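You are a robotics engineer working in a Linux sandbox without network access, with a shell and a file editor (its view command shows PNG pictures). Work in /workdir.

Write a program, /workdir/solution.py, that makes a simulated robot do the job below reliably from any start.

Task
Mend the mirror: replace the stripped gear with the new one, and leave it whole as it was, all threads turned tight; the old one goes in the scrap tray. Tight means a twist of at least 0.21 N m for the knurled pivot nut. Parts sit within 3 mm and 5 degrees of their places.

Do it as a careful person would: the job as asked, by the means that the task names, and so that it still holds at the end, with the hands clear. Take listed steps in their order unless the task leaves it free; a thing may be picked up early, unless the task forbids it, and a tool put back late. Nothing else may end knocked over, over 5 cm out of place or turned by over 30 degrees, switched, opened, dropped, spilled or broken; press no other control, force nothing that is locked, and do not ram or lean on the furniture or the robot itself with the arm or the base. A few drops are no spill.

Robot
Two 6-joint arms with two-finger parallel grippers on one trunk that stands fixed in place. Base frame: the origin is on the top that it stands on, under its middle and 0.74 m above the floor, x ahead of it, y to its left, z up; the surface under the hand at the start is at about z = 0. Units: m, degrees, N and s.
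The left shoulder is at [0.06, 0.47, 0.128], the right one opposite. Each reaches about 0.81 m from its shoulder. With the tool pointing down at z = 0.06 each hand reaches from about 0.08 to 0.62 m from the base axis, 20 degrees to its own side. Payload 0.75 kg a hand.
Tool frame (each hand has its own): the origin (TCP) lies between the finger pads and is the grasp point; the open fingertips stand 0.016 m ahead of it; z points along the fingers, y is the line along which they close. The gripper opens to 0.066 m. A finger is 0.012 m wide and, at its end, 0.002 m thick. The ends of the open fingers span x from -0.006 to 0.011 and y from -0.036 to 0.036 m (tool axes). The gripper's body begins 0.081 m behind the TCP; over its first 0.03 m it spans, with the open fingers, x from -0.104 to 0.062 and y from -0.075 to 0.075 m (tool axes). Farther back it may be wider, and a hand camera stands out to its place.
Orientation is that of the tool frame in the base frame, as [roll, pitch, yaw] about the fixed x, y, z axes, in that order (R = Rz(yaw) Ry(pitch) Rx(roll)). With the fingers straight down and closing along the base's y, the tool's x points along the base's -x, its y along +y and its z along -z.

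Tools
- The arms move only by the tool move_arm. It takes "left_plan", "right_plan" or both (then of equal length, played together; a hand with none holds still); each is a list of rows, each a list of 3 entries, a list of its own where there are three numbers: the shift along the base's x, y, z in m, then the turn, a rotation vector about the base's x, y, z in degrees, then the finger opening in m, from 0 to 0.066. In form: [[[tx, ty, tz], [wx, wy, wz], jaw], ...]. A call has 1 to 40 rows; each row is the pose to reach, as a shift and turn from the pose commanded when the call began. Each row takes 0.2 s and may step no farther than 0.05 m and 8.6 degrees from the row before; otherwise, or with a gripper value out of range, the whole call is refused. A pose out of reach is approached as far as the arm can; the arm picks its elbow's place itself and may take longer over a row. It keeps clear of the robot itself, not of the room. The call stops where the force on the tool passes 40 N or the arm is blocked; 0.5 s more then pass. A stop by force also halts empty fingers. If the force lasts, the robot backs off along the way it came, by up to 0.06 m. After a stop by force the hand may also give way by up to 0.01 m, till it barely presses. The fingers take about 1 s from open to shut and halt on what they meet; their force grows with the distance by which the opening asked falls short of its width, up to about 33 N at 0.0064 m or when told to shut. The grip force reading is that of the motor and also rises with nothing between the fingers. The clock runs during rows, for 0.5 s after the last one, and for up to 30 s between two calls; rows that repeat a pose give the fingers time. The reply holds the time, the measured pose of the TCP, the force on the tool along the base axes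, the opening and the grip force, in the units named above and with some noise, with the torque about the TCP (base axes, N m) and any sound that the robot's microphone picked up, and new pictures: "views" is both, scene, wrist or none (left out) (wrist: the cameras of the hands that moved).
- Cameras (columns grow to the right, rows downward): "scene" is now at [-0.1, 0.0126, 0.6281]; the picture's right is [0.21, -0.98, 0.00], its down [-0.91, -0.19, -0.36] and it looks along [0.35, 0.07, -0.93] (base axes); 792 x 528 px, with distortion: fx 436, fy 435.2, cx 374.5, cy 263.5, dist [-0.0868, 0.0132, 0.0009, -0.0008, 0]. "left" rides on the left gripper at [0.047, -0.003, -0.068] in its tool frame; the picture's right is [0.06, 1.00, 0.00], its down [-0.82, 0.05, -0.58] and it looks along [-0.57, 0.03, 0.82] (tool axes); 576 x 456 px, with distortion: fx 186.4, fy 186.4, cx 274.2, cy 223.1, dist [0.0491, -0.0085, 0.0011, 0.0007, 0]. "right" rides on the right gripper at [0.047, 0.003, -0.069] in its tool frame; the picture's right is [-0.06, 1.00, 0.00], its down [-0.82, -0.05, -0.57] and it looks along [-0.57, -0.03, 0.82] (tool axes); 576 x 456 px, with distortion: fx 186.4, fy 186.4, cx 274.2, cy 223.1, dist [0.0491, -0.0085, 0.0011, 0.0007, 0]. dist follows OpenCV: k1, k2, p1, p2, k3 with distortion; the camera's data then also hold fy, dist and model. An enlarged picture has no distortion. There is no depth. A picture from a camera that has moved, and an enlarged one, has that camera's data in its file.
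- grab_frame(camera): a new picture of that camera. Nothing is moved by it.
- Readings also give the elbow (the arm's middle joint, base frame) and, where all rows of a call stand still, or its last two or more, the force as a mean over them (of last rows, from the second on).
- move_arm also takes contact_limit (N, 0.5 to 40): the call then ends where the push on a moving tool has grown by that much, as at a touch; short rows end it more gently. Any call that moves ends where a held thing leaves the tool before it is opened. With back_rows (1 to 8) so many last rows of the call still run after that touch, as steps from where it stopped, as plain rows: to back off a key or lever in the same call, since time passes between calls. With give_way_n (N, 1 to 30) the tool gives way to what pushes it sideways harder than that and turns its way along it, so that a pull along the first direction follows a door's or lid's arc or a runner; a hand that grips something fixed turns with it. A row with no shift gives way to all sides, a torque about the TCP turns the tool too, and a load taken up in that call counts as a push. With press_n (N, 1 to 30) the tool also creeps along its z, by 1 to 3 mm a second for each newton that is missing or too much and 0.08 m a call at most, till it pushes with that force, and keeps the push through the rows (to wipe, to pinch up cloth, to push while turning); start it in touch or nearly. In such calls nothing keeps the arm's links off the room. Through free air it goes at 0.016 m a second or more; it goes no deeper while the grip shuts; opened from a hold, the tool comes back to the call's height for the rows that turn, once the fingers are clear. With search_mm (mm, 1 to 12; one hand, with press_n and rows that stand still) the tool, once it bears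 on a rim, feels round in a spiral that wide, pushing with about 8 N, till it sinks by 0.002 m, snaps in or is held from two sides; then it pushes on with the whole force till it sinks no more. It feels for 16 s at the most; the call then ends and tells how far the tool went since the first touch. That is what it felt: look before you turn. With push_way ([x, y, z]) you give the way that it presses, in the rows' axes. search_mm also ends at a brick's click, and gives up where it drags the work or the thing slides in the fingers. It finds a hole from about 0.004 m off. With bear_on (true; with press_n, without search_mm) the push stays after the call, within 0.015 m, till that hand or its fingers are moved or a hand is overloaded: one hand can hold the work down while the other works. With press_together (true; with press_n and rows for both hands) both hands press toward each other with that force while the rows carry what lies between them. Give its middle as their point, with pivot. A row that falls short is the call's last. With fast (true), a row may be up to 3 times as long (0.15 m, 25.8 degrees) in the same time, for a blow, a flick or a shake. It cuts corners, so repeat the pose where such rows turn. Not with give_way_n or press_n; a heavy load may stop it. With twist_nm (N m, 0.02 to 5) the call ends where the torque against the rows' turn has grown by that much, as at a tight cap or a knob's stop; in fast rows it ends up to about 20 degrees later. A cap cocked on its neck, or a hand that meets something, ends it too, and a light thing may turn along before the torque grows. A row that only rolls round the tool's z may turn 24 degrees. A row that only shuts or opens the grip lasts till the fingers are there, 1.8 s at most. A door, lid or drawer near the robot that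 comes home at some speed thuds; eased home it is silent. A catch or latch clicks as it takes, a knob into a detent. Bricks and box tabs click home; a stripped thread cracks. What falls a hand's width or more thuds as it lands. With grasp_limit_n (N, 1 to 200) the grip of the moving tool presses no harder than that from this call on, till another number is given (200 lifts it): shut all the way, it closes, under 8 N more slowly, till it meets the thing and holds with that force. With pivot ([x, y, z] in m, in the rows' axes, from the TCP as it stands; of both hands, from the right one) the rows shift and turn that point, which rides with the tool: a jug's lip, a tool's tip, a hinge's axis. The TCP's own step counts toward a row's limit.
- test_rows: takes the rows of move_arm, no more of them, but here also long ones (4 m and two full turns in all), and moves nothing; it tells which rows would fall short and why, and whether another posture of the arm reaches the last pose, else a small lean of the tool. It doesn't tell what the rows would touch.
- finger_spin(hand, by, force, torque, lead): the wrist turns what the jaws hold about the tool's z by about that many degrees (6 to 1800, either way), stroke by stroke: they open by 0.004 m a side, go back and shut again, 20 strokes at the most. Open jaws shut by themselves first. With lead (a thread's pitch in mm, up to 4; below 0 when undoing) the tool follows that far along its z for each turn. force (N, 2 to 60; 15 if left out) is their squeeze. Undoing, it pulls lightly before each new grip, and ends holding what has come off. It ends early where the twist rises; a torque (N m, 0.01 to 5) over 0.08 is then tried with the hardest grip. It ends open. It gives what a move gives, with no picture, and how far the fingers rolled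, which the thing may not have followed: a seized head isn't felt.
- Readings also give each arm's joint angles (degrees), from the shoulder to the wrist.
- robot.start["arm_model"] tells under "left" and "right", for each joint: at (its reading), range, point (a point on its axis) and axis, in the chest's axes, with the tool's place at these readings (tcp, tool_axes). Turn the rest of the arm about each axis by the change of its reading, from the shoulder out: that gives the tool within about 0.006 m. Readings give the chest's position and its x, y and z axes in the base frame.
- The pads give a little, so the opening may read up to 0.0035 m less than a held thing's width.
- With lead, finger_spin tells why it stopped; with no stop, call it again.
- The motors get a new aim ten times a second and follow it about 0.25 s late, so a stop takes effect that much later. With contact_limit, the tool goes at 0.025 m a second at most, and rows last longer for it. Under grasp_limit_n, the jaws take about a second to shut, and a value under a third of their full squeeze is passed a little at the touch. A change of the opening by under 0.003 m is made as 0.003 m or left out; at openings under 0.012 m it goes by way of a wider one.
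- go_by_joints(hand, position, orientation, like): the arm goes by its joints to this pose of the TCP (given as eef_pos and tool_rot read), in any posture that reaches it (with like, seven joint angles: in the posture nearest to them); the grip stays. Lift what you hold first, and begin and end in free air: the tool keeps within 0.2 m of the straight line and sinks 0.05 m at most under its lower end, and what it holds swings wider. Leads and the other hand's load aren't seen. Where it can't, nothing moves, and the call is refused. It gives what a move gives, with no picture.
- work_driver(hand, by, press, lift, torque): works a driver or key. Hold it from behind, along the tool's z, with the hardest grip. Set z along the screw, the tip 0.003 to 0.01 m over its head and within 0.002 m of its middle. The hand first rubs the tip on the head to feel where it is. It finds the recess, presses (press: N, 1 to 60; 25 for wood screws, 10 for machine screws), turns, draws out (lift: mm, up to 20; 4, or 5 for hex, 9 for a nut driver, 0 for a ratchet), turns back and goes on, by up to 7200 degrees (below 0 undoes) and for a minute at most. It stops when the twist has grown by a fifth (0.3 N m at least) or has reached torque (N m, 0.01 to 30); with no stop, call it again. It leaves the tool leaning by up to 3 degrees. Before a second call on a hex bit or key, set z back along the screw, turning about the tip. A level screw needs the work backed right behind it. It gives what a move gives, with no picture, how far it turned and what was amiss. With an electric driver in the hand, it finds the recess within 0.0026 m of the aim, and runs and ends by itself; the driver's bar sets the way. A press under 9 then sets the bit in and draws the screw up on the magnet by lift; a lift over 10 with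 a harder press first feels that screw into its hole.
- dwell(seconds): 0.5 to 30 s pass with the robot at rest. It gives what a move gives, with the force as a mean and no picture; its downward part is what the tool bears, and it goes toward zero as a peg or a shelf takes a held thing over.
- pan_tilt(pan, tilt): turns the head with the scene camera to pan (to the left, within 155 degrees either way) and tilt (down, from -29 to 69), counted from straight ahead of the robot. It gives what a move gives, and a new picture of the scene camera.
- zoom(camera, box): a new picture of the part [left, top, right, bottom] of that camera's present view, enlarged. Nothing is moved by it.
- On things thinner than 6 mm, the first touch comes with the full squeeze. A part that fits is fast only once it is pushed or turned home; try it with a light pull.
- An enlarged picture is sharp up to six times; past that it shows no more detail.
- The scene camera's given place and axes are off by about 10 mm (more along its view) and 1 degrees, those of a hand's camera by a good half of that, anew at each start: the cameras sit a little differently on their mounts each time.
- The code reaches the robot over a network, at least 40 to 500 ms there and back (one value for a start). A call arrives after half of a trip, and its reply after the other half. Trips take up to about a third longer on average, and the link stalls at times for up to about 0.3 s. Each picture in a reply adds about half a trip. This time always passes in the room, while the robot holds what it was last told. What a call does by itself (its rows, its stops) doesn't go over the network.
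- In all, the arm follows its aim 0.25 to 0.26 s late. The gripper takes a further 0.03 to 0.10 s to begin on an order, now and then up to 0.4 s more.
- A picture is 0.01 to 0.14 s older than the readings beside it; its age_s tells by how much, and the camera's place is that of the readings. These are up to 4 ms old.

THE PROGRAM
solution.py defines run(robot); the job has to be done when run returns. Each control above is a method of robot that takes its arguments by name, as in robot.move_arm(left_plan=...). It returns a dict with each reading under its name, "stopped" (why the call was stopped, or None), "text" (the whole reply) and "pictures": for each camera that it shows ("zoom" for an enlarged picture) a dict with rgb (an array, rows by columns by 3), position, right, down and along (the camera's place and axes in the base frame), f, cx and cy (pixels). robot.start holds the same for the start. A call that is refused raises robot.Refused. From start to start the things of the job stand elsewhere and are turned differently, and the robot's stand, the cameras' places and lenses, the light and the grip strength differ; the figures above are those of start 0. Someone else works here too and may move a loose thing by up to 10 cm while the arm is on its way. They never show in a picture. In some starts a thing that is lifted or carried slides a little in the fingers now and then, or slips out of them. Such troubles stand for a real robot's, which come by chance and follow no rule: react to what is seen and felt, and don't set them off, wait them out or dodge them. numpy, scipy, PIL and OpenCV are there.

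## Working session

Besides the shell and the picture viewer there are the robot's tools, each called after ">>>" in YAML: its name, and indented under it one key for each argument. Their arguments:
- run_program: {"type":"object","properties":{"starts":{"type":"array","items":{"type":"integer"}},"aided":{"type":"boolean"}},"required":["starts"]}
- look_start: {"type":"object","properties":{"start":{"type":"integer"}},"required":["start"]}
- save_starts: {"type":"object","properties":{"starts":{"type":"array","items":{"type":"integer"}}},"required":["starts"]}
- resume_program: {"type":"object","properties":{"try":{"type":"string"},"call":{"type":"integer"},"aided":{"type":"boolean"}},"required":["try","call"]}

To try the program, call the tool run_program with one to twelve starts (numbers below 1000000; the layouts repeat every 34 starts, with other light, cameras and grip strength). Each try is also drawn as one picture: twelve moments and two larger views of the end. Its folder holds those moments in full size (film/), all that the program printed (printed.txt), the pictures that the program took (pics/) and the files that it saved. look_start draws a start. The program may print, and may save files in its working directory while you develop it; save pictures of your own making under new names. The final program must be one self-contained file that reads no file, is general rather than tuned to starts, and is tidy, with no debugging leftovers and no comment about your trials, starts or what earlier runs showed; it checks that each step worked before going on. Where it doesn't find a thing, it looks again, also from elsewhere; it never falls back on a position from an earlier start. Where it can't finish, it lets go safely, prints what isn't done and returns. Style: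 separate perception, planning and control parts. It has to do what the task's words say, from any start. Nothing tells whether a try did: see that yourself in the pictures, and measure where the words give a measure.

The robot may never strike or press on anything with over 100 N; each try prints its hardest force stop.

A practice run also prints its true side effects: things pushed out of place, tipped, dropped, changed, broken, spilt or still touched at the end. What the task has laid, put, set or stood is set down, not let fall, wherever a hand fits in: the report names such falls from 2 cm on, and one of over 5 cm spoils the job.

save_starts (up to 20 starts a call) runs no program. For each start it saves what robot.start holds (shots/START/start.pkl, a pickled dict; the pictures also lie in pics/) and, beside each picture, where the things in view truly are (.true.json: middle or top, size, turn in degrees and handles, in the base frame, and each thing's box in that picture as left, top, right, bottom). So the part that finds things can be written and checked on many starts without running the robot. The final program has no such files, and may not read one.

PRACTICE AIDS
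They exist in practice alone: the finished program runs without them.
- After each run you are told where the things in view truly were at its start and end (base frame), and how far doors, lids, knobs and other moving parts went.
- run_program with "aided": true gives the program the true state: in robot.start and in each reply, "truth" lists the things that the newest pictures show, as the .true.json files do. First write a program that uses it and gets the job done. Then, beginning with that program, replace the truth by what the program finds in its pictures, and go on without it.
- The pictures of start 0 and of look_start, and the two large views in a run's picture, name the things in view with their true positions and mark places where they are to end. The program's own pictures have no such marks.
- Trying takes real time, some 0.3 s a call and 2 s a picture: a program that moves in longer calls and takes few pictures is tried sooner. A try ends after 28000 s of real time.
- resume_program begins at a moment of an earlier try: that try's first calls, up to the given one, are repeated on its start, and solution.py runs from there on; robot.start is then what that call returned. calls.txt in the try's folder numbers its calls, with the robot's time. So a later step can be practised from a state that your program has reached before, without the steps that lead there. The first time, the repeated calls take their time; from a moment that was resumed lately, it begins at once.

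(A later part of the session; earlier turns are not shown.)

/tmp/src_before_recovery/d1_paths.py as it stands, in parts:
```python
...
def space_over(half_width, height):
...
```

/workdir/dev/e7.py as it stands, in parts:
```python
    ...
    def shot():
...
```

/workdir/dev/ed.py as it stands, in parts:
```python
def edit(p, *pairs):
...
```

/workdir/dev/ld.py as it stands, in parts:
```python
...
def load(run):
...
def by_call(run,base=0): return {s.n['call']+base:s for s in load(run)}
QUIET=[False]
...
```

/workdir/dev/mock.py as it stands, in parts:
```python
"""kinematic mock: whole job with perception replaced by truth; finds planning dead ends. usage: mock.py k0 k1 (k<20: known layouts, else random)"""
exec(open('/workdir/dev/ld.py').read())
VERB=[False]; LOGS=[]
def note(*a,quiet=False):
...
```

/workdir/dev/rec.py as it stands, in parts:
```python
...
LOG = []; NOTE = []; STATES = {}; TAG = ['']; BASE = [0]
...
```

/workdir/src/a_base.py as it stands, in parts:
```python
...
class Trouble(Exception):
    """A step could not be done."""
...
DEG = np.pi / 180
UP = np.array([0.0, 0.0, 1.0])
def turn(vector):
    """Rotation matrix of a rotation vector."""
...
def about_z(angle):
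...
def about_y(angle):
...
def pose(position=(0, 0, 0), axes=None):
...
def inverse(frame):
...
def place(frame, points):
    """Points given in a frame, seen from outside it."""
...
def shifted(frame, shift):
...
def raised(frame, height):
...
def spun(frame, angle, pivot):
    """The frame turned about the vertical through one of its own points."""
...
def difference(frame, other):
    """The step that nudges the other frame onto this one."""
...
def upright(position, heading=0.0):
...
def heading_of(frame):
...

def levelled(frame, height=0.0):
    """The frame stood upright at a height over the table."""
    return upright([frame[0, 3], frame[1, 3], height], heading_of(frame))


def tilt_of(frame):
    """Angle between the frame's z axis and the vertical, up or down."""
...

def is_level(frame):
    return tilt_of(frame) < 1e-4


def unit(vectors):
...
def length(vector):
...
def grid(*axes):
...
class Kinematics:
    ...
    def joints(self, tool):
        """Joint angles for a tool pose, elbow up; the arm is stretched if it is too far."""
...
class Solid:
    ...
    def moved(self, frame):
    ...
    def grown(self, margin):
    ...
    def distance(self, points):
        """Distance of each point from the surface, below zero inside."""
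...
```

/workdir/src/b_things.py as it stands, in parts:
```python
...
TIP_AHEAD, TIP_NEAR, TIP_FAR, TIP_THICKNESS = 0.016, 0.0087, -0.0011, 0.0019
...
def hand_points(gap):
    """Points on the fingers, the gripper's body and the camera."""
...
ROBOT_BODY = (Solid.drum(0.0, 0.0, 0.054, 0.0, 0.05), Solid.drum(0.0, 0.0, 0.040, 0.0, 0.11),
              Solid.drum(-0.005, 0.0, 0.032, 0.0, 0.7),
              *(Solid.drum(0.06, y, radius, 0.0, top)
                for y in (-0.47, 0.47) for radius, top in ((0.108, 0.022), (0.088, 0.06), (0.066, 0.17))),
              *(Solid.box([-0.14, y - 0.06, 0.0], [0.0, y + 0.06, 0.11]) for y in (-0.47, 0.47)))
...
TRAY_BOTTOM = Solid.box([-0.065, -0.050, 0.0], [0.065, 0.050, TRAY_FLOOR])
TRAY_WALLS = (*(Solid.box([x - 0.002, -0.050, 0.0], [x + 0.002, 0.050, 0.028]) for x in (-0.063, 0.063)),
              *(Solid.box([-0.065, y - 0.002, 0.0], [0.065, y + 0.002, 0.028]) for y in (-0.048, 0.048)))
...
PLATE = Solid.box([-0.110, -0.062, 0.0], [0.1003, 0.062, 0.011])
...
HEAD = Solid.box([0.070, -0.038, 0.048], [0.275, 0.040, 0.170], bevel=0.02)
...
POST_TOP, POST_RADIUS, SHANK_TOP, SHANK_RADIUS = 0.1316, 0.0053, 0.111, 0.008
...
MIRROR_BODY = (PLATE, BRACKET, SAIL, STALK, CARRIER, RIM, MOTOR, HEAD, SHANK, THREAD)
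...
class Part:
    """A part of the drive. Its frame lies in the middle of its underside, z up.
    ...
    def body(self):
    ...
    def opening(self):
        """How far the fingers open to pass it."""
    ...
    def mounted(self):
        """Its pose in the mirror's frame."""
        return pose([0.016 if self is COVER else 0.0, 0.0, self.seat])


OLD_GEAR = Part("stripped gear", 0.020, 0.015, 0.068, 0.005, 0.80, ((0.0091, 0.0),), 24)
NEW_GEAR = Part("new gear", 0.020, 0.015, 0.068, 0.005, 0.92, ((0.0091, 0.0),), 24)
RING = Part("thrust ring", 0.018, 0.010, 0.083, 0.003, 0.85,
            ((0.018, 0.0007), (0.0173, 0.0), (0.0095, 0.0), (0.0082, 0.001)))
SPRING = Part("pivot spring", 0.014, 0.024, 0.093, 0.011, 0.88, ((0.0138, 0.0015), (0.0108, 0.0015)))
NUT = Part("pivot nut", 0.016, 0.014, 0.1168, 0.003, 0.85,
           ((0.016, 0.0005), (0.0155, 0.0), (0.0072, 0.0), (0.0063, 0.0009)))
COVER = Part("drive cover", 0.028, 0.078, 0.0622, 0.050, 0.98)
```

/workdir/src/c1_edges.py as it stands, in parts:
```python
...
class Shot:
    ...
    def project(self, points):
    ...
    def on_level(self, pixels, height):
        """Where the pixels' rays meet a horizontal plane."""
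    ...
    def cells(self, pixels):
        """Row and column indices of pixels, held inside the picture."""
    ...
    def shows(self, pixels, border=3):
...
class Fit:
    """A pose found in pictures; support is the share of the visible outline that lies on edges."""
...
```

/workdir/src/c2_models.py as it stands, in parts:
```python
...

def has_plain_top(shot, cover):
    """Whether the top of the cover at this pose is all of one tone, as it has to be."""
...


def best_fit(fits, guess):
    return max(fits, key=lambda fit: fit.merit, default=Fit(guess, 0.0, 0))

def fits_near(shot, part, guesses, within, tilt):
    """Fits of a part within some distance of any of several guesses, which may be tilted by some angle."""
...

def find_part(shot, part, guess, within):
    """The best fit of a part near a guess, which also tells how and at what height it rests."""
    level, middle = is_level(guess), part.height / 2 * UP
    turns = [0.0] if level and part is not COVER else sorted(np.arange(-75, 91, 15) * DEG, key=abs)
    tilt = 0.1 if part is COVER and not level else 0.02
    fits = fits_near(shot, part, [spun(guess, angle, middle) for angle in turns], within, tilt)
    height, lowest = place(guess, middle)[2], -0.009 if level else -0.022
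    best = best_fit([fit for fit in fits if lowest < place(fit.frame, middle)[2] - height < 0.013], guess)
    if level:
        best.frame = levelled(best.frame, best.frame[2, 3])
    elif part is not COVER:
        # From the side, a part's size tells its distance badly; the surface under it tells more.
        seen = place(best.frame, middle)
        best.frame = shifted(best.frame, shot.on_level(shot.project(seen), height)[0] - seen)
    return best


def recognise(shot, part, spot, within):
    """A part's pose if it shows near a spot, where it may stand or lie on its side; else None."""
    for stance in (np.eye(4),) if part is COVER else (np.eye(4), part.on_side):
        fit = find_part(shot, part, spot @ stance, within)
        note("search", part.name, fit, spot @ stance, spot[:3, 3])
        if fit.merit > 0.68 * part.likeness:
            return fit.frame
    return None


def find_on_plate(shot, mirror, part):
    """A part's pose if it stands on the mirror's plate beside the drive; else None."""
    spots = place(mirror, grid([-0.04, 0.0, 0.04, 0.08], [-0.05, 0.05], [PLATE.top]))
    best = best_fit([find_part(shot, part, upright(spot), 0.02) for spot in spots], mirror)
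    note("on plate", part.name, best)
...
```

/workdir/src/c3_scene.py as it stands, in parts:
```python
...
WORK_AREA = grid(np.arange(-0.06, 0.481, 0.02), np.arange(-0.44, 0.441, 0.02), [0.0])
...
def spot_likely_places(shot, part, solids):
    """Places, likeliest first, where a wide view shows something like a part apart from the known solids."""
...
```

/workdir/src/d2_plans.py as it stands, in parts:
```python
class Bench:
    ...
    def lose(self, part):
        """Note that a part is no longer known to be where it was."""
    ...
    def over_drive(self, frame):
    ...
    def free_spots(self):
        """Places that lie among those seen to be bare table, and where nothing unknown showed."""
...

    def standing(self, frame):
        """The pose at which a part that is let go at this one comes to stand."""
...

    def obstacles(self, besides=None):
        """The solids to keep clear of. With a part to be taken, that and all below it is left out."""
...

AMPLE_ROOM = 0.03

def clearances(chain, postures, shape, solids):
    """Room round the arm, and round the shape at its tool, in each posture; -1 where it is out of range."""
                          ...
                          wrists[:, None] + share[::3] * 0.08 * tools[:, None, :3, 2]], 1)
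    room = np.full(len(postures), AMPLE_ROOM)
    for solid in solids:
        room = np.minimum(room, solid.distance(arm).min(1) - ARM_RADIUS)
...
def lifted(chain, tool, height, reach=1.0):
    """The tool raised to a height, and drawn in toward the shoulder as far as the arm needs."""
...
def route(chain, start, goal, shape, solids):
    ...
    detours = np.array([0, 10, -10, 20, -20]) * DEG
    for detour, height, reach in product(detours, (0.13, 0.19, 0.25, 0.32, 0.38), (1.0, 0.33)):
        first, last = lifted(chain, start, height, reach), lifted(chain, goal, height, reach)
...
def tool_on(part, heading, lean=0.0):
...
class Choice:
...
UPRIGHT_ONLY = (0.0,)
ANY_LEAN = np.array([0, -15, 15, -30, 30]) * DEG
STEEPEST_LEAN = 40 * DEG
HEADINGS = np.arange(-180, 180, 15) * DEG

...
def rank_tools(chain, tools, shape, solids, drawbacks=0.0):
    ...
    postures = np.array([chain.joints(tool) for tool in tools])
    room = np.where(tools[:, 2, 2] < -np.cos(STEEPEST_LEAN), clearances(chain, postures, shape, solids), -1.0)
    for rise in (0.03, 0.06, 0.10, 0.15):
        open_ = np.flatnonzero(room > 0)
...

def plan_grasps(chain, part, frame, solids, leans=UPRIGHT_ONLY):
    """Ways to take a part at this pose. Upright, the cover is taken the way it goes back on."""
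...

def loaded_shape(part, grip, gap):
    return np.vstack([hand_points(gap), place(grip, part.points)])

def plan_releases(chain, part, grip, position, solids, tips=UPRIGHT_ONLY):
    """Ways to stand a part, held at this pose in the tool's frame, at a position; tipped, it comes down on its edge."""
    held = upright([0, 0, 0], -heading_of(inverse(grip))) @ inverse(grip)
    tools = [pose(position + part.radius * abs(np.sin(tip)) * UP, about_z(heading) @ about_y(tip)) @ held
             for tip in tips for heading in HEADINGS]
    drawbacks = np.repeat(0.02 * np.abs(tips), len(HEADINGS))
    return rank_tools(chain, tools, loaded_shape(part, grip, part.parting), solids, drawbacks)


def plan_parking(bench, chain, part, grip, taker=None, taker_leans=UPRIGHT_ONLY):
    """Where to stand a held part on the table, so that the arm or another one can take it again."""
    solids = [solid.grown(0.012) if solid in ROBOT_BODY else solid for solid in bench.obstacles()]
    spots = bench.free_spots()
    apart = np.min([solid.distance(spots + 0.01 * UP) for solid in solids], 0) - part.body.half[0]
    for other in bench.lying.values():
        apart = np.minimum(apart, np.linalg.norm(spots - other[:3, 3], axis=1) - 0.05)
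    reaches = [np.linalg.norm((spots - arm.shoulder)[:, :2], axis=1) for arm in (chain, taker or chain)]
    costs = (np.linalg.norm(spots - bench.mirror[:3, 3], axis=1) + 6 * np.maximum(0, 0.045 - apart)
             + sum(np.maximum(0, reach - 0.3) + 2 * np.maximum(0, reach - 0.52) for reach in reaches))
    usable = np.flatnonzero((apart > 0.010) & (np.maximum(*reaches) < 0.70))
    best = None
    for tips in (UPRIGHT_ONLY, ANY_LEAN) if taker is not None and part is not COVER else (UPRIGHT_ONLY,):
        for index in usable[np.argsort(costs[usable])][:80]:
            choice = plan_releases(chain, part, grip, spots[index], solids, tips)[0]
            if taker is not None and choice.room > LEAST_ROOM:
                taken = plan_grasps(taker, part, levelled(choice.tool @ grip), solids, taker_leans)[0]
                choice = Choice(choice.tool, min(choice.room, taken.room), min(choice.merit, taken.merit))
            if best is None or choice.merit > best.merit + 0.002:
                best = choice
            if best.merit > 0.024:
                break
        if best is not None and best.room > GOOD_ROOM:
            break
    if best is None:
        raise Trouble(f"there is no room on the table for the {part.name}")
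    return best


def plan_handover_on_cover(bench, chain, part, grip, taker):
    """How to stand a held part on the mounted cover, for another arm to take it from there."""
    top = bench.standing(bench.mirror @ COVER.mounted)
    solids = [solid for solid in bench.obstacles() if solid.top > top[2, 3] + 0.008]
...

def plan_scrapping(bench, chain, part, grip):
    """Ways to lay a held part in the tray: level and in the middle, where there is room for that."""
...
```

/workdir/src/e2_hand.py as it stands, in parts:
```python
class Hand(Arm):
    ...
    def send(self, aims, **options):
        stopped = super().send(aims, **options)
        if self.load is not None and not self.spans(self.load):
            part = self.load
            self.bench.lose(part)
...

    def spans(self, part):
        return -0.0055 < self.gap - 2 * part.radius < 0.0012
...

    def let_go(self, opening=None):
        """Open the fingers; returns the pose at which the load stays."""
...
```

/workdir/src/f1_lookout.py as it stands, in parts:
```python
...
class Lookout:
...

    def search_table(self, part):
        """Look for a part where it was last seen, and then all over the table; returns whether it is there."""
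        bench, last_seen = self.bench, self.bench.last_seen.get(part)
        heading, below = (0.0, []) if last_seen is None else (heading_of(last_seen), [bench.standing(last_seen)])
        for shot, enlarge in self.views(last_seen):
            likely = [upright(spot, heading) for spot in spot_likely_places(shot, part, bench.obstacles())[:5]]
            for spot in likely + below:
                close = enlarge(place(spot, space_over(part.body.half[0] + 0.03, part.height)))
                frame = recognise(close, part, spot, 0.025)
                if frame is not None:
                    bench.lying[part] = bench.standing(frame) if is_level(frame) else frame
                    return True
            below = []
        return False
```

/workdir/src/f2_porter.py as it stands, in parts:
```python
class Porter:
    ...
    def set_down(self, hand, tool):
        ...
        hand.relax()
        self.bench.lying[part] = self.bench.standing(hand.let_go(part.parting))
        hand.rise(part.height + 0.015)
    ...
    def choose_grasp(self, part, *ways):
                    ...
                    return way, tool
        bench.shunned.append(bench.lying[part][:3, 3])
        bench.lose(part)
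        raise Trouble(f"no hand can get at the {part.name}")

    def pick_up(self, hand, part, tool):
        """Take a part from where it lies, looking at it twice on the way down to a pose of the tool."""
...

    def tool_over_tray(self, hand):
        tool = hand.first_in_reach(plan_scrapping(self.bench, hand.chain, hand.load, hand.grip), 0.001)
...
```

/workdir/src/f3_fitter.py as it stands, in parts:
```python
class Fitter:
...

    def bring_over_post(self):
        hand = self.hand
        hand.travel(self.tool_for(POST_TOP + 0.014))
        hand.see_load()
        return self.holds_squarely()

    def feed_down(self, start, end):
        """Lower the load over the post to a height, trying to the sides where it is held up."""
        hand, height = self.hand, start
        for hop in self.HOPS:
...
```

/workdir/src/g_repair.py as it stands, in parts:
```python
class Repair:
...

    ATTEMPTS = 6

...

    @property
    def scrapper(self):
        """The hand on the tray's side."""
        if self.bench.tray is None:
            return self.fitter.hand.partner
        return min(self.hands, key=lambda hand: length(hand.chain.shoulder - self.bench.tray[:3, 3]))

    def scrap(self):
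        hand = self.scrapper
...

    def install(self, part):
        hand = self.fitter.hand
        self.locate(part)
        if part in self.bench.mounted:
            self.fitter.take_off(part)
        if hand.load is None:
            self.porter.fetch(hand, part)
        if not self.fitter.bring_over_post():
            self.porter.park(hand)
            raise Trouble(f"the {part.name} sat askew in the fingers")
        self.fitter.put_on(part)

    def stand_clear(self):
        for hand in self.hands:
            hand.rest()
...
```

View /tmp/m.png

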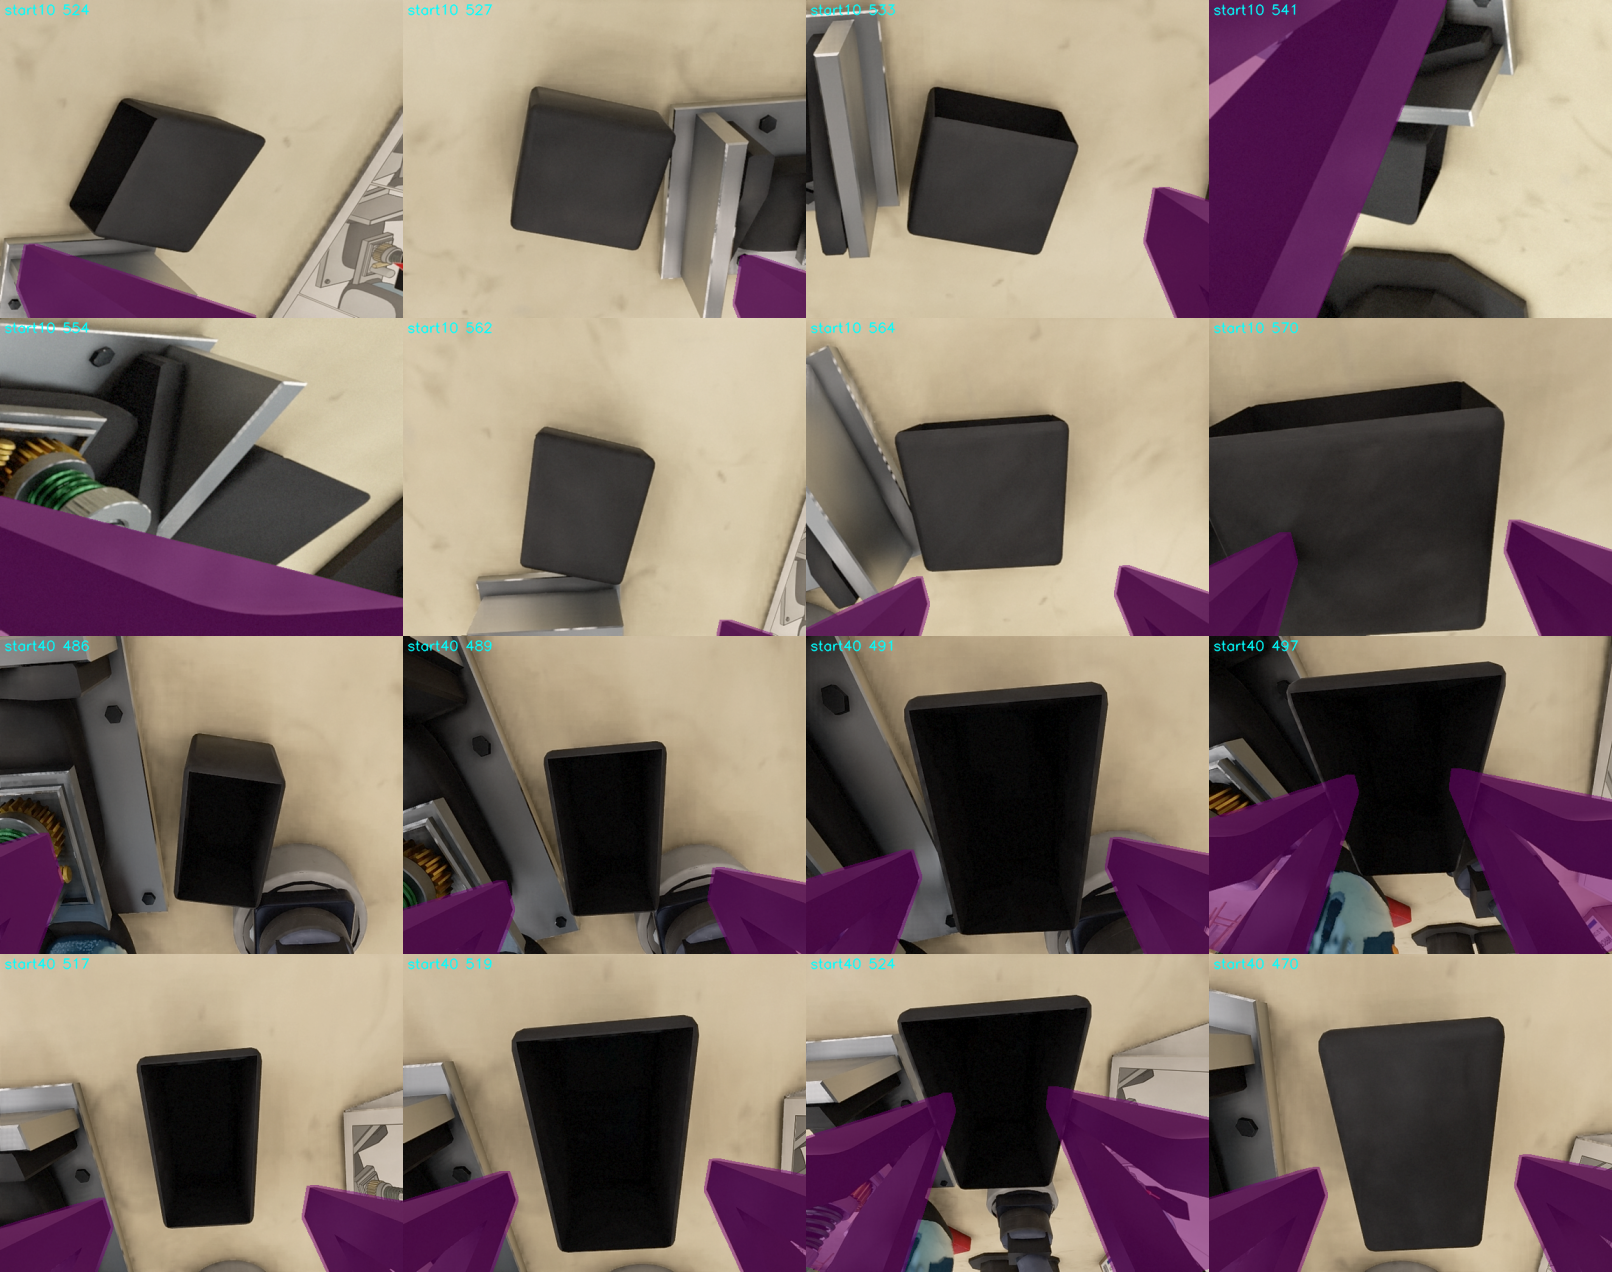

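```bash
cd /workdir; cat > dev/t_tone.py <<'E'
from ld import *
import os
QUIET[0]=True
def tones(shot,frame,axis,sign):
    half=COVER.body.half; P=grid(*[np.linspace(-.7,.7,7)]*3)*half; P[:,axis]=sign*half[axis]; F=frame@COVER.body.frame
    px=shot.project(place(F,P)); t=shot.tone[shot.cells(px[shot.shows(px)])].mean(1); e=place(inverse(F),shot.eye)
    return (np.median(t) if len(t)>50 else np.nan), (sign*e[axis]-half[axis])/length(e)
top,side=[],[]
for d in sorted(glob.glob('/workdir/runs/02[78]_*')):
    run=os.path.basename(d); T=open(d+'/notes.txt').read(); LOG,NOTE=pickle.load(open(d+'/log.pkl','rb'))
    import re
    calls=[int(m[1]) for m in re.finditer(r'\[(\d+)\] (?:find|search) drive cover (1.00|0.9)',T)]
    if not calls: continue
    S=by_call(run); o=[]
    for c in calls:
        if c not in S: continue
        nxt=[n for n in NOTE if n['call']>c and 'drive cover' in n['lying']][:1] or [S[c].n]
        if nxt[0]['call']>c+4: nxt=[S[c].n]
        if 'drive cover' not in nxt[0]['lying']: continue
        f=nxt[0]['lying']['drive cover']; r=[tones(S[c],f,a,s) for a,s in((2,1),(0,1),(0,-1),(1,1),(1,-1))]
        o.append('%.2f'%r[0][0]+''.join('(%.2f)'%t for t,v in r[1:] if v>.08))
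    print(run[-8:],*o)
E
cd dev && python3 t_tone.py
```

```text
_start10 0.41 0.38(0.47)
_start11 0.42 0.38 0.42 0.37
_start12 0.36 0.41 0.36 0.41 0.41 0.37
_start14 0.38 0.41 0.37 0.41 0.37
_start16 0.38 0.33
_start17 0.40 0.35
_start18 0.42 0.37 0.41 0.38
_start19 0.46 0.41
_start37 0.41 0.38
_start52 0.39 0.34
7_start9 0.40 0.37
_start35 0.42 0.37
_start36 0.43 0.38
_start38 0.43 0.38
_start39 0.42 0.45(0.46) 0.43(0.43) 0.43 0.39
_start40 0.38 0.33 0.14(0.38) 0.14 0.14 0.14 0.15
_start41 0.40 0.37
_start43 0.40 0.37
_start44 0.38 0.34
_start47 0.40 0.37
_start49 0.43 0.38
_start86 0.41 0.38
```

```bash
cd /workdir && cp -r src /tmp/src_before_stances && cat > /tmp/e.py <<'E'
import sys; sys.path.insert(0,'/workdir/dev')
from ed import edit
edit('src/a_base.py',
('''def is_level(frame):
    return tilt_of(frame) < 1e-4
''','''def is_upright(frame):
    return frame[2, 2] > 0.7


def plumb_axis(frame):
    """Which of the frame's axes is nearest to the vertical, and whether it points up (1) or down (-1)."""
    axis = int(np.argmax(abs(frame[2, :3])))
    return axis, np.sign(frame[2, axis])


def squared(frame):
    """The frame's axes, turned the least that makes one of them vertical."""
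    axis, side = plumb_axis(frame)
    nearest = side * frame[:3, axis]
    return turn(unit(np.cross(nearest, UP)) * np.arccos(min(1.0, nearest[2]))) @ frame[:3, :3]
'''),
('''def levelled(frame, height=0.0):
    """The frame stood upright at a height over the table."""
    return upright([frame[0, 3], frame[1, 3], height], heading_of(frame))
''','''def levelled(frame):
    """The frame stood upright on the table."""
    return upright(frame[:3, 3] * [1, 1, 0], heading_of(frame))
'''))
edit('src/b_things.py',
('''    @property
    def phases(self):''','''    @property
    def middle(self):
        return self.height / 2 * UP

    @property
    def phases(self):'''),
(('''    @property
    def on_side(self):''','''    @property
    def mounted(self):'''),'''    @property
    def stances(self):
        """The axes with which it can rest, from upright to the farthest from that."""
        if self is COVER:
            return [*(about_y(angle * DEG) for angle in (0, 90, -90, 180)), turn([np.pi / 2, 0, 0])]
        return [np.eye(3), about_y(np.pi / 2)]

'''),
('''        return pose([0.016 if self is COVER else 0.0, 0.0, self.seat])
''','''        return pose([0.016 if self is COVER else 0.0, 0.0, self.seat])

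    def heights(self, frame):
        """How high its lowest and its highest point are at a pose."""
        heights = place(frame, self.points)[:, 2]
        return heights.min(), heights.max()

    def resting(self, spot, axes):
        """Its pose when it rests on a spot with these axes."""
        frame = pose(spot - axes @ self.middle, axes)
        return raised(frame, spot[2] - self.heights(frame)[0])

    def is_pinched(self, grip):
        """Whether, at this pose in the tool's frame, it is held by a wall rather than across its width."""
        return self is COVER and abs(grip[1, 0]) > 0.7
'''),
('''COVER = Part("drive cover", 0.028, 0.078, 0.0622, 0.050, 0.98)
''','''COVER = Part("drive cover", 0.028, 0.078, 0.0622, 0.050, 0.98)
COVER_WALL = 0.003
'''))
edit('src/c2_models.py',
(('def has_plain_top(','def best_fit('),'''def face_tones(shot, cover, axis, side):
    """The picture's tones on one face of the cover at this pose; None if too little of that face shows."""
    body = COVER.body.moved(cover)
    points, eye = grid(*[np.linspace(-0.75, 0.75, 7)] * 3) * body.half, place(inverse(body.frame), shot.eye)
    points[:, axis] = side * body.half[axis]
    pixels = shot.project(place(body.frame, points))
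    pixels = pixels[shot.shows(pixels)]
    if len(pixels) < 0.2 * len(points) or side * eye[axis] - body.half[axis] < 0.1 * length(eye):
        return None
    return shot.tone[shot.cells(pixels)].mean(1)


def has_plain_top(shot, cover):
    """Whether the uppermost face of the cover at this pose is all of one tone, as it has to be."""
    tones = face_tones(shot, cover, *plumb_axis(cover))
    return tones is not None and np.ptp(np.percentile(tones, [5, 95])) < 0.15


def is_reversed(shot, cover):
    """Whether the cover's black hollow shows where this pose has its top, or its top where the hollow should be."""
    for side in (1, -1):
        tones = face_tones(shot, cover, 2, side)
        if tones is not None:
            return (np.median(tones) < 0.25) == (side > 0)
    return False


'''),
(('def find_part(','def find_on_plate('),'''def find_part(shot, part, guess, within):
    """The best fit of a part near a guess, which also tells how and at what height it rests."""
    askew = not np.allclose(squared(guess), guess[:3, :3], atol=1e-4)
    rolled = part is not COVER and not is_upright(guess)
    turns = sorted(np.arange(-75, 91, 15) * DEG, key=abs) if rolled or part is COVER else [0.0]
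    guesses = [spun(guess, angle, part.middle) for angle in turns]
    height, lowest = place(guess, part.middle)[2], -0.022 if rolled else -0.009
    best = best_fit([fit for fit in fits_near(shot, part, guesses, within, 0.1 if askew else 0.02)
                     if lowest < place(fit.frame, part.middle)[2] - height < 0.013], guess)
    if part is COVER and best.seen and is_reversed(shot, best.frame):
        best.frame = best.frame @ part.flip
    middle, axes = place(best.frame, part.middle), best.frame[:3, :3] if askew else squared(best.frame)
    if rolled:
        # From the side, a part's size tells its distance badly; the surface under it tells more.
        middle = shot.on_level(shot.project(middle), height)[0]
    return Fit(pose(middle - axes @ part.middle, axes), best.support, best.seen)


def recognise(shot, part, spot, within):
    """A part's pose if it shows near a spot, in any of the ways that it can rest; else None."""
    fits = []
    for stance in part.stances:
        fits.append(find_part(shot, part, part.resting(spot, stance), within))
        note("search", part.name, fits[-1], part.resting(spot, stance), spot)
        if fits[-1].merit > 0.8 * part.likeness:
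            break
    best = best_fit(fits, None)
    return best.frame if best.merit > 0.68 * part.likeness else None


'''))
edit('src/d2_plans.py',
(('    def standing(self, frame):','    def obstacles('),'''    def spot_under(self, point):
        """The place on the table, the tray's floor or the mirror that lies under a point."""
        floors = [PLATE.moved(self.mirror)]
        if COVER in self.mounted:
            floors.append(COVER.body.moved(self.mirror @ COVER.mounted))
        if self.tray is not None:
            floors.append(TRAY_BOTTOM.moved(self.tray))
        under = [floor.top for floor in floors if np.all(abs(place(inverse(floor.frame), point)) < floor.half + UP)]
        return np.r_[point[:2], max(under, default=0.0)]

    def standing(self, part, frame):
        """The pose at which a part that is let go at this one comes to rest."""
        return part.resting(self.spot_under(place(frame, part.middle)), squared(frame))

'''),
(('    def obstacles(','AMPLE_ROOM = '),'''    def obstacles(self, taken=None, ignored=None):
        """The solids to keep clear of. With a part to be taken, that and all below it is left out."""
        solids = [*ROBOT_BODY, *self.clutter]
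        solids += [solid.moved(self.mirror) for solid in MIRROR_BODY]
        solids += [part.body.moved(self.mirror @ part.mounted) for part in self.mounted if part is not taken]
        solids += [part.body.moved(frame) for part, frame in self.lying.items() if part not in (taken, ignored)]
        if self.tray is not None:
            solids += [wall.moved(self.tray) for wall in TRAY_WALLS]
        floor = taken.heights(self.lying[taken])[0] if taken in self.lying else 0.0
        return [solid for solid in solids if floor < 0.006 or solid.top > floor + 0.008]


'''),
('''    room = np.full(len(postures), AMPLE_ROOM)
''','''    room = np.minimum(AMPLE_ROOM, hand[:, shape[:, 2] < -0.055, 2].min(1))
'''),
('''(0.13, 0.19, 0.25, 0.32, 0.38)''','''(0.13, 0.16, 0.19, 0.22, 0.26, 0.32, 0.38)'''),
('''STEEPEST_LEAN = 40 * DEG
''',''),
('''    room = np.where(tools[:, 2, 2] < -np.cos(STEEPEST_LEAN), clearances(chain, postures, shape, solids), -1.0)
''','''    room = clearances(chain, postures, shape, solids)
'''),
(('def plan_grasps(','def loaded_shape('),'''def turning_grasps(cover):
    """Tool poses at a cover that has fallen over, from which it can be turned a quarter toward upright.

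    On its broad side it is too wide for the fingers, so they pinch an end wall through the opening.
    """
    def tool_at(position, up, way, camera_side):
        closing = camera_side * unit(np.cross(way, up))
        return pose(position, np.c_[np.cross(closing, way), closing, way])

    along, top, middle = cover[:3, 0], cover[:3, 2], place(cover, COVER.middle)
    if plumb_axis(cover)[0] == 1:
        way = np.sin(50 * DEG) * top - np.cos(50 * DEG) * UP
        tips = cover[:3, 3] + 0.014 * top - 0.011 * UP
        return [tool_at(tips + side * 0.042 * along - TIP_AHEAD * way, UP, way, -1) for side in (-1, 1)]
    next_ups = [top] if plumb_axis(cover)[0] == 0 else [along, -along]
    ways = [-np.sin(lean * DEG) * next_up - np.cos(lean * DEG) * UP for next_up in next_ups for lean in (38, 45, 52)]
    return [tool_at(middle - 0.014 * way, UP, way, 1) for way in ways]


def run_up(part, frame, tool):
    """The tool's own shift to where it comes down, to go on along its axis from there to a grasp."""
    return pose([0, 0, -0.035 if part.is_pinched(inverse(tool) @ frame) else 0.0])


def plan_grasps(chain, part, frame, solids, leans=UPRIGHT_ONLY):
    """Ways to take a part at this pose. Upright, the cover is taken the way it goes back on."""
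    if is_upright(frame):
        headings = HEADINGS if part is not COVER else [np.pi] if leans is UPRIGHT_ONLY else [0.0, np.pi]
        tools = [frame @ tool_on(part, heading, lean) for heading in headings for lean in leans]
    elif leans is UPRIGHT_ONLY:
        return []
    elif part is COVER:
        tools = turning_grasps(frame)
    else:
        tools = [end @ tool_on(part, np.arctan2(end[2, 1], end[2, 0]) + swivel, lean * DEG * np.cos(swivel))
                 for end in (frame, frame @ part.flip) for lean in (55, 65) for swivel in (0.0, np.pi)]
    shape = hand_points(part.opening)
    if part.is_pinched(inverse(tools[0]) @ frame):
        shape = np.vstack([shape, place(run_up(part, frame, tools[0]), shape)])
    return rank_tools(chain, tools, shape, solids)


def find_blocker(bench, chain, part):
    """A loose part that leaves the hand too little room at another one, or None."""
    def room(ignored):
        return plan_grasps(chain, part, bench.lying[part], bench.obstacles(part, ignored), ANY_LEAN)[0].room

    present = room(None)
    if present < FAIR_ROOM:
        blocker = max((other for other in bench.lying if other is not part), key=room, default=None)
        if room(blocker) > max(present + 0.002, LEAST_ROOM):
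            return blocker
    return None


'''),
(('def plan_releases(','def plan_parking('),'''def plan_releases(chain, part, grip, position, solids, tips=UPRIGHT_ONLY):
    """Ways to stand a held part at a position, as near upright as the grip allows; tipped, it lands on its edge."""
    stance = next((axes for axes in part.stances if axes[2] @ grip[2, :3] < -0.3), np.eye(3))
    held = part.resting(np.zeros(3), stance) @ inverse(grip)
    held = upright([0, 0, 0], -heading_of(held)) @ held
    tools = [pose(position + part.radius * abs(np.sin(tip)) * UP, about_z(heading) @ about_y(tip)) @ held
             for tip in tips for heading in HEADINGS]
    drawbacks = np.repeat(0.02 * np.abs(tips), len(HEADINGS))
    return rank_tools(chain, tools, loaded_shape(part, grip, part.parting), solids, drawbacks)


def parking_spots(bench, part, chains):
    """Places for a part on the table, best first: in easy reach, with room all round, and not at the table's edge."""
    spots = bench.free_spots()
    apart = np.min([solid.distance(spots + 0.01 * UP) for solid in bench.obstacles()], 0) - part.body.half[0]
    crowding = np.maximum(0, 0.045 - apart)
    for other, frame in bench.lying.items():
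        wanted = 0.15 if COVER in (part, other) else 0.10
        crowding = np.maximum(crowding, wanted - np.linalg.norm(spots - frame[:3, 3] * [1, 1, 0], axis=1))
    to_edge = np.linalg.norm(spots[:, None] - WORK_AREA[bench.table < 0], axis=2).min(1, initial=1.0)
    to_head = HEAD.moved(bench.mirror).distance(spots + 0.1 * UP)
    reaches = [np.linalg.norm((spots - chain.shoulder)[:, :2], axis=1) for chain in chains]
    costs = (np.linalg.norm(spots - bench.mirror[:3, 3], axis=1) + 6 * crowding
             + 2 * np.maximum(0, 0.07 - to_edge) + 3 * np.maximum(0, 0.13 - to_head)
             + sum(np.maximum(0, reach - 0.3) + 2 * np.maximum(0, reach - 0.52) for reach in reaches))
    usable = np.flatnonzero((apart > 0.015) & (np.maximum(*reaches) < 0.70))
    return spots[usable[np.argsort(costs[usable])]]


'''),
(('def plan_parking(','def plan_scrapping('),'''def plan_parking(bench, chain, part, grip, taker=None, taker_leans=UPRIGHT_ONLY):
    """Where to stand a held part on the table, so that the arm or another one can take it again."""
    solids = [solid.grown(0.012) if solid in ROBOT_BODY else solid for solid in bench.obstacles()]
    spots, best = parking_spots(bench, part, (chain, taker or chain))[:80], None
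    for tips in (UPRIGHT_ONLY, ANY_LEAN) if taker is not None and part is not COVER else (UPRIGHT_ONLY,):
        for spot in spots:
            choice = plan_releases(chain, part, grip, spot, solids, tips)[0]
            if taker is not None and choice.room > LEAST_ROOM:
                frame = bench.standing(part, choice.tool @ grip)
                taken = plan_grasps(taker, part, frame, solids, taker_leans if is_upright(frame) else ANY_LEAN)[0]
                choice = Choice(choice.tool, min(choice.room, taken.room), min(choice.merit, taken.merit))
            if best is None or choice.merit > best.merit + 0.002:
                best = choice
            if best.merit > 0.024:
                break
        if best is not None and best.room > GOOD_ROOM:
            break
    if best is None:
        raise Trouble(f"there is no room on the table for the {part.name}")
    return best


def plan_handover_on_cover(bench, chain, part, grip, taker):
    """How to stand a held part on the mounted cover, for another arm to take it from there."""
    top = bench.spot_under((bench.mirror @ COVER.mounted)[:3, 3])
    solids = [solid for solid in bench.obstacles() if solid.top > top[2] + 0.008]
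    choice = plan_releases(chain, part, grip, top, solids)[0]
    taken = plan_grasps(taker, part, upright(top), solids, ANY_LEAN)[0]
    return Choice(choice.tool, min(choice.room, taken.room), min(choice.merit, taken.merit))


'''))
edit('src/e2_hand.py',
('''        if self.load is not None and not self.spans(self.load):
''','''        if self.load is not None and (not self.spans(self.load, self.grip) or "left the tool" in (stopped or "")):
'''),
(('    def spans(','    def let_go('),'''    def spans(self, part, grip):
        return -0.0055 < self.gap - (COVER_WALL if part.is_pinched(grip) else 2 * part.radius) < 0.0012

    def close_on(self, part, frame, force=FULL_GRIP):
        """Shut the fingers on a part that stands at this pose."""
        self.set_jaw(0.0, grasp_limit_n=force)
        grip = inverse(self.pose) @ frame
        if not self.spans(part, grip):
            self.set_jaw(part.opening)
            raise Trouble(f"the fingers missed the {part.name}")
        if not part.is_pinched(grip):
            grip[1, 3] -= place(grip, part.middle)[1]
        self.load, self.grip = part, grip

'''))
edit('src/f1_lookout.py',
(('    def search_table(',None),'''    def search_table(self, part):
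        """Look for a part where it was last seen, and then all over the table; returns whether it is there."""
        bench, last_seen = self.bench, self.bench.last_seen.get(part)
        below = [] if last_seen is None else [place(last_seen, part.middle)]
        for shot, enlarge in self.views(last_seen):
            for spot in map(bench.spot_under, spot_likely_places(shot, part, bench.obstacles())[:5] + below):
                close = enlarge(spot + space_over(part.body.half[0] + 0.03, part.height))
                frame = recognise(close, part, spot, 0.025)
                if frame is not None:
                    bench.lying[part] = bench.standing(part, frame)
                    return True
            below = []
        return False

    def view_end_of_cover(self, hand):
        """Look at a cover that lies on its side from beyond one end, to see which end is the open one."""
        cover = self.bench.lying[COVER]
        middle = place(cover, COVER.middle)
        outward = cover[:3, 2] * np.sign(cover[:3, 2] @ (hand.chain.shoulder + [0.2, 0, 0] - middle) + 1e-9)
        hand.go_to_view(middle + 0.1 * outward + 0.15 * UP, np.arctan2(outward[1], outward[0]))
        if is_reversed(hand.see(cover, COVER.body.half[0] + 0.02, COVER.height), cover):
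            self.bench.lying[COVER] = cover @ COVER.flip

'''))
edit('src/f2_porter.py',
('self.bench.standing(hand.let_go(part.parting))','self.bench.standing(part, hand.let_go(part.parting))'),
('''        bench.shunned.append(bench.lying[part][:3, 3])
''',''),
(('    def pick_up(','    def tool_over_tray('),'''    def aim_at(self, hand, part, tool, within):
        """Look at a part that the hand is on its way to; returns the tool's pose for it as it lies now."""
        bench, known = self.bench, self.bench.lying[part]
        fit = find_part(hand.see(known, part.body.half[0] + within, part.height), part, known, within)
        note("find", part.name, fit, known)
        if fit.support < 0.58 * part.likeness:
            bench.lose(part)
            raise Trouble(f"the {part.name} is not where it was")
        bench.lying[part], change = fit.frame, difference(fit.frame, known)
        if is_upright(known) and part is not COVER:
            tool = shifted(tool, change[3:])
        elif length(change[:3]) < 30 * DEG:
            tool = fit.frame @ inverse(known) @ tool
        else:
            raise Trouble(f"the {part.name} lies another way round")
        if clearances(hand.chain, [hand.chain.joints(tool)], hand.shape, bench.obstacles(part))[0] < 0.001:
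            raise Trouble(f"the hand has no room at the {part.name}")
        return tool

    def pick_up(self, hand, part, tool):
        """Take a part from where it lies, looking at it twice on the way down to a pose of the tool."""
        bench, back = self.bench, run_up(part, self.bench.lying[part], tool)
        self.lookout.calibrate(hand, at_post=False)
        hand.jaw = part.opening
        hand.travel(lifted(hand.chain, tool @ back, tool[2, 3] + 0.09))
        for within in (0.025, 0.008):
            tool = self.aim_at(hand, part, tool, within)
            bottom, top = part.heights(bench.lying[part])
            hand.line_to(raised(tool @ back, top + TIP_AHEAD + 0.012 - (tool @ back)[2, 3]))
        if back[2, 3]:
            hand.line_to(tool @ back, 0.008)
        hand.line_to(tool, 0.008)
        hand.settle(tool, 0.0008, 2)
        frame = bench.lying[part]
        bench.lose(part)
        hand.close_on(part, frame if part is COVER or frame[:3, 2] @ tool[:3, 2] < 0 else frame @ part.flip)
        hand.rise(POST_TOP + 0.02 - bottom if bench.over_drive(frame) and bottom < POST_TOP else 0.025)
        hand.see_load()

    def take(self, hand, part, leans):
        """Pick a part up in the way wanted, or else in any way; returns the hand that has it, and whether as wanted."""
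        wanted = (hand, leans)
        way, tool = self.choose_grasp(part, wanted, (hand, ANY_LEAN), (hand.partner, ANY_LEAN))
        self.pick_up(way[0], part, tool)
        return way[0], way is wanted

    def fetch(self, hand, part, leans=UPRIGHT_ONLY):
        """Get a part into this hand. Where it cannot be taken as it lies, things are first moved or turned over."""
        bench = self.bench
        if hand.partner.load is not None:
            self.park(hand.partner, hand, leans)
        blocker = find_blocker(bench, hand.chain, part)
        if blocker is not None:
            self.park(self.take(hand, blocker, ANY_LEAN)[0], hand)
        if part is COVER and plumb_axis(bench.lying[part])[0] != 2:
            self.lookout.view_end_of_cover(hand)
        for _ in range(5):
            frame = bench.lying[part]
            carrier, as_wanted = self.take(hand, part, leans)
            if as_wanted:
                return
            if is_upright(frame):
                bench.shunned.append(frame[:3, 3])
            self.park(carrier, hand, leans)
        raise Trouble(f"the {part.name} cannot be got into the {hand.name} hand")

'''))
edit('src/f3_fitter.py',
(('    def bring_over_post(','    def feed_down('),'''    def bring_over_post(self):
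        hand = self.hand
        if self.holds_squarely():
            hand.travel(self.tool_for(POST_TOP + 0.014))
            hand.see_load()
        if not self.holds_squarely():
            raise Trouble(f"the {hand.load.name} sits askew in the fingers")

'''))
edit('src/g_repair.py',
('    ATTEMPTS = 6','    ATTEMPTS = 8'),
(('    def install(','    def stand_clear('),'''    def install(self, part):
        hand, bench = self.fitter.hand, self.bench
        if hand.load is not None and not (hand.load is part and self.fitter.holds_squarely()):
            self.porter.park(hand, hand)
        for other in (COVER, part):
            self.locate(other)
        if part in bench.mounted:
            self.fitter.take_off(part)
        if hand.load is None:
            self.porter.fetch(hand, part)
        self.fitter.bring_over_post()
        self.fitter.put_on(part)

'''))
E
python3 /tmp/e.py && grep -n "is_level\|on_side\|levelled(.*,\|\.standing(\|besides" src/*.py dev/drop.py dev/tip.py dev/mock.py
```

```text
src/d2_plans.py:273:                frame = bench.standing(part, choice.tool @ grip)
src/f1_lookout.py:35:                bench.mirror, self.head_shift = levelled(mirror), -mirror[2, 3] * UP
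src/f1_lookout.py:145:                    bench.lying[part] = bench.standing(part, frame)
src/f2_porter.py:19:        self.bench.lying[part] = self.bench.standing(part, hand.let_go(part.parting))
dev/tip.py:6:    if part and DROPS['rng'].random() < (.4 if part is SPRING else .2) and part in job.bench.lying and is_level(job.bench.lying[part]):
dev/mock.py:62:W.settle=lambda p,f:levelled(f,floor_of(p,f))
```

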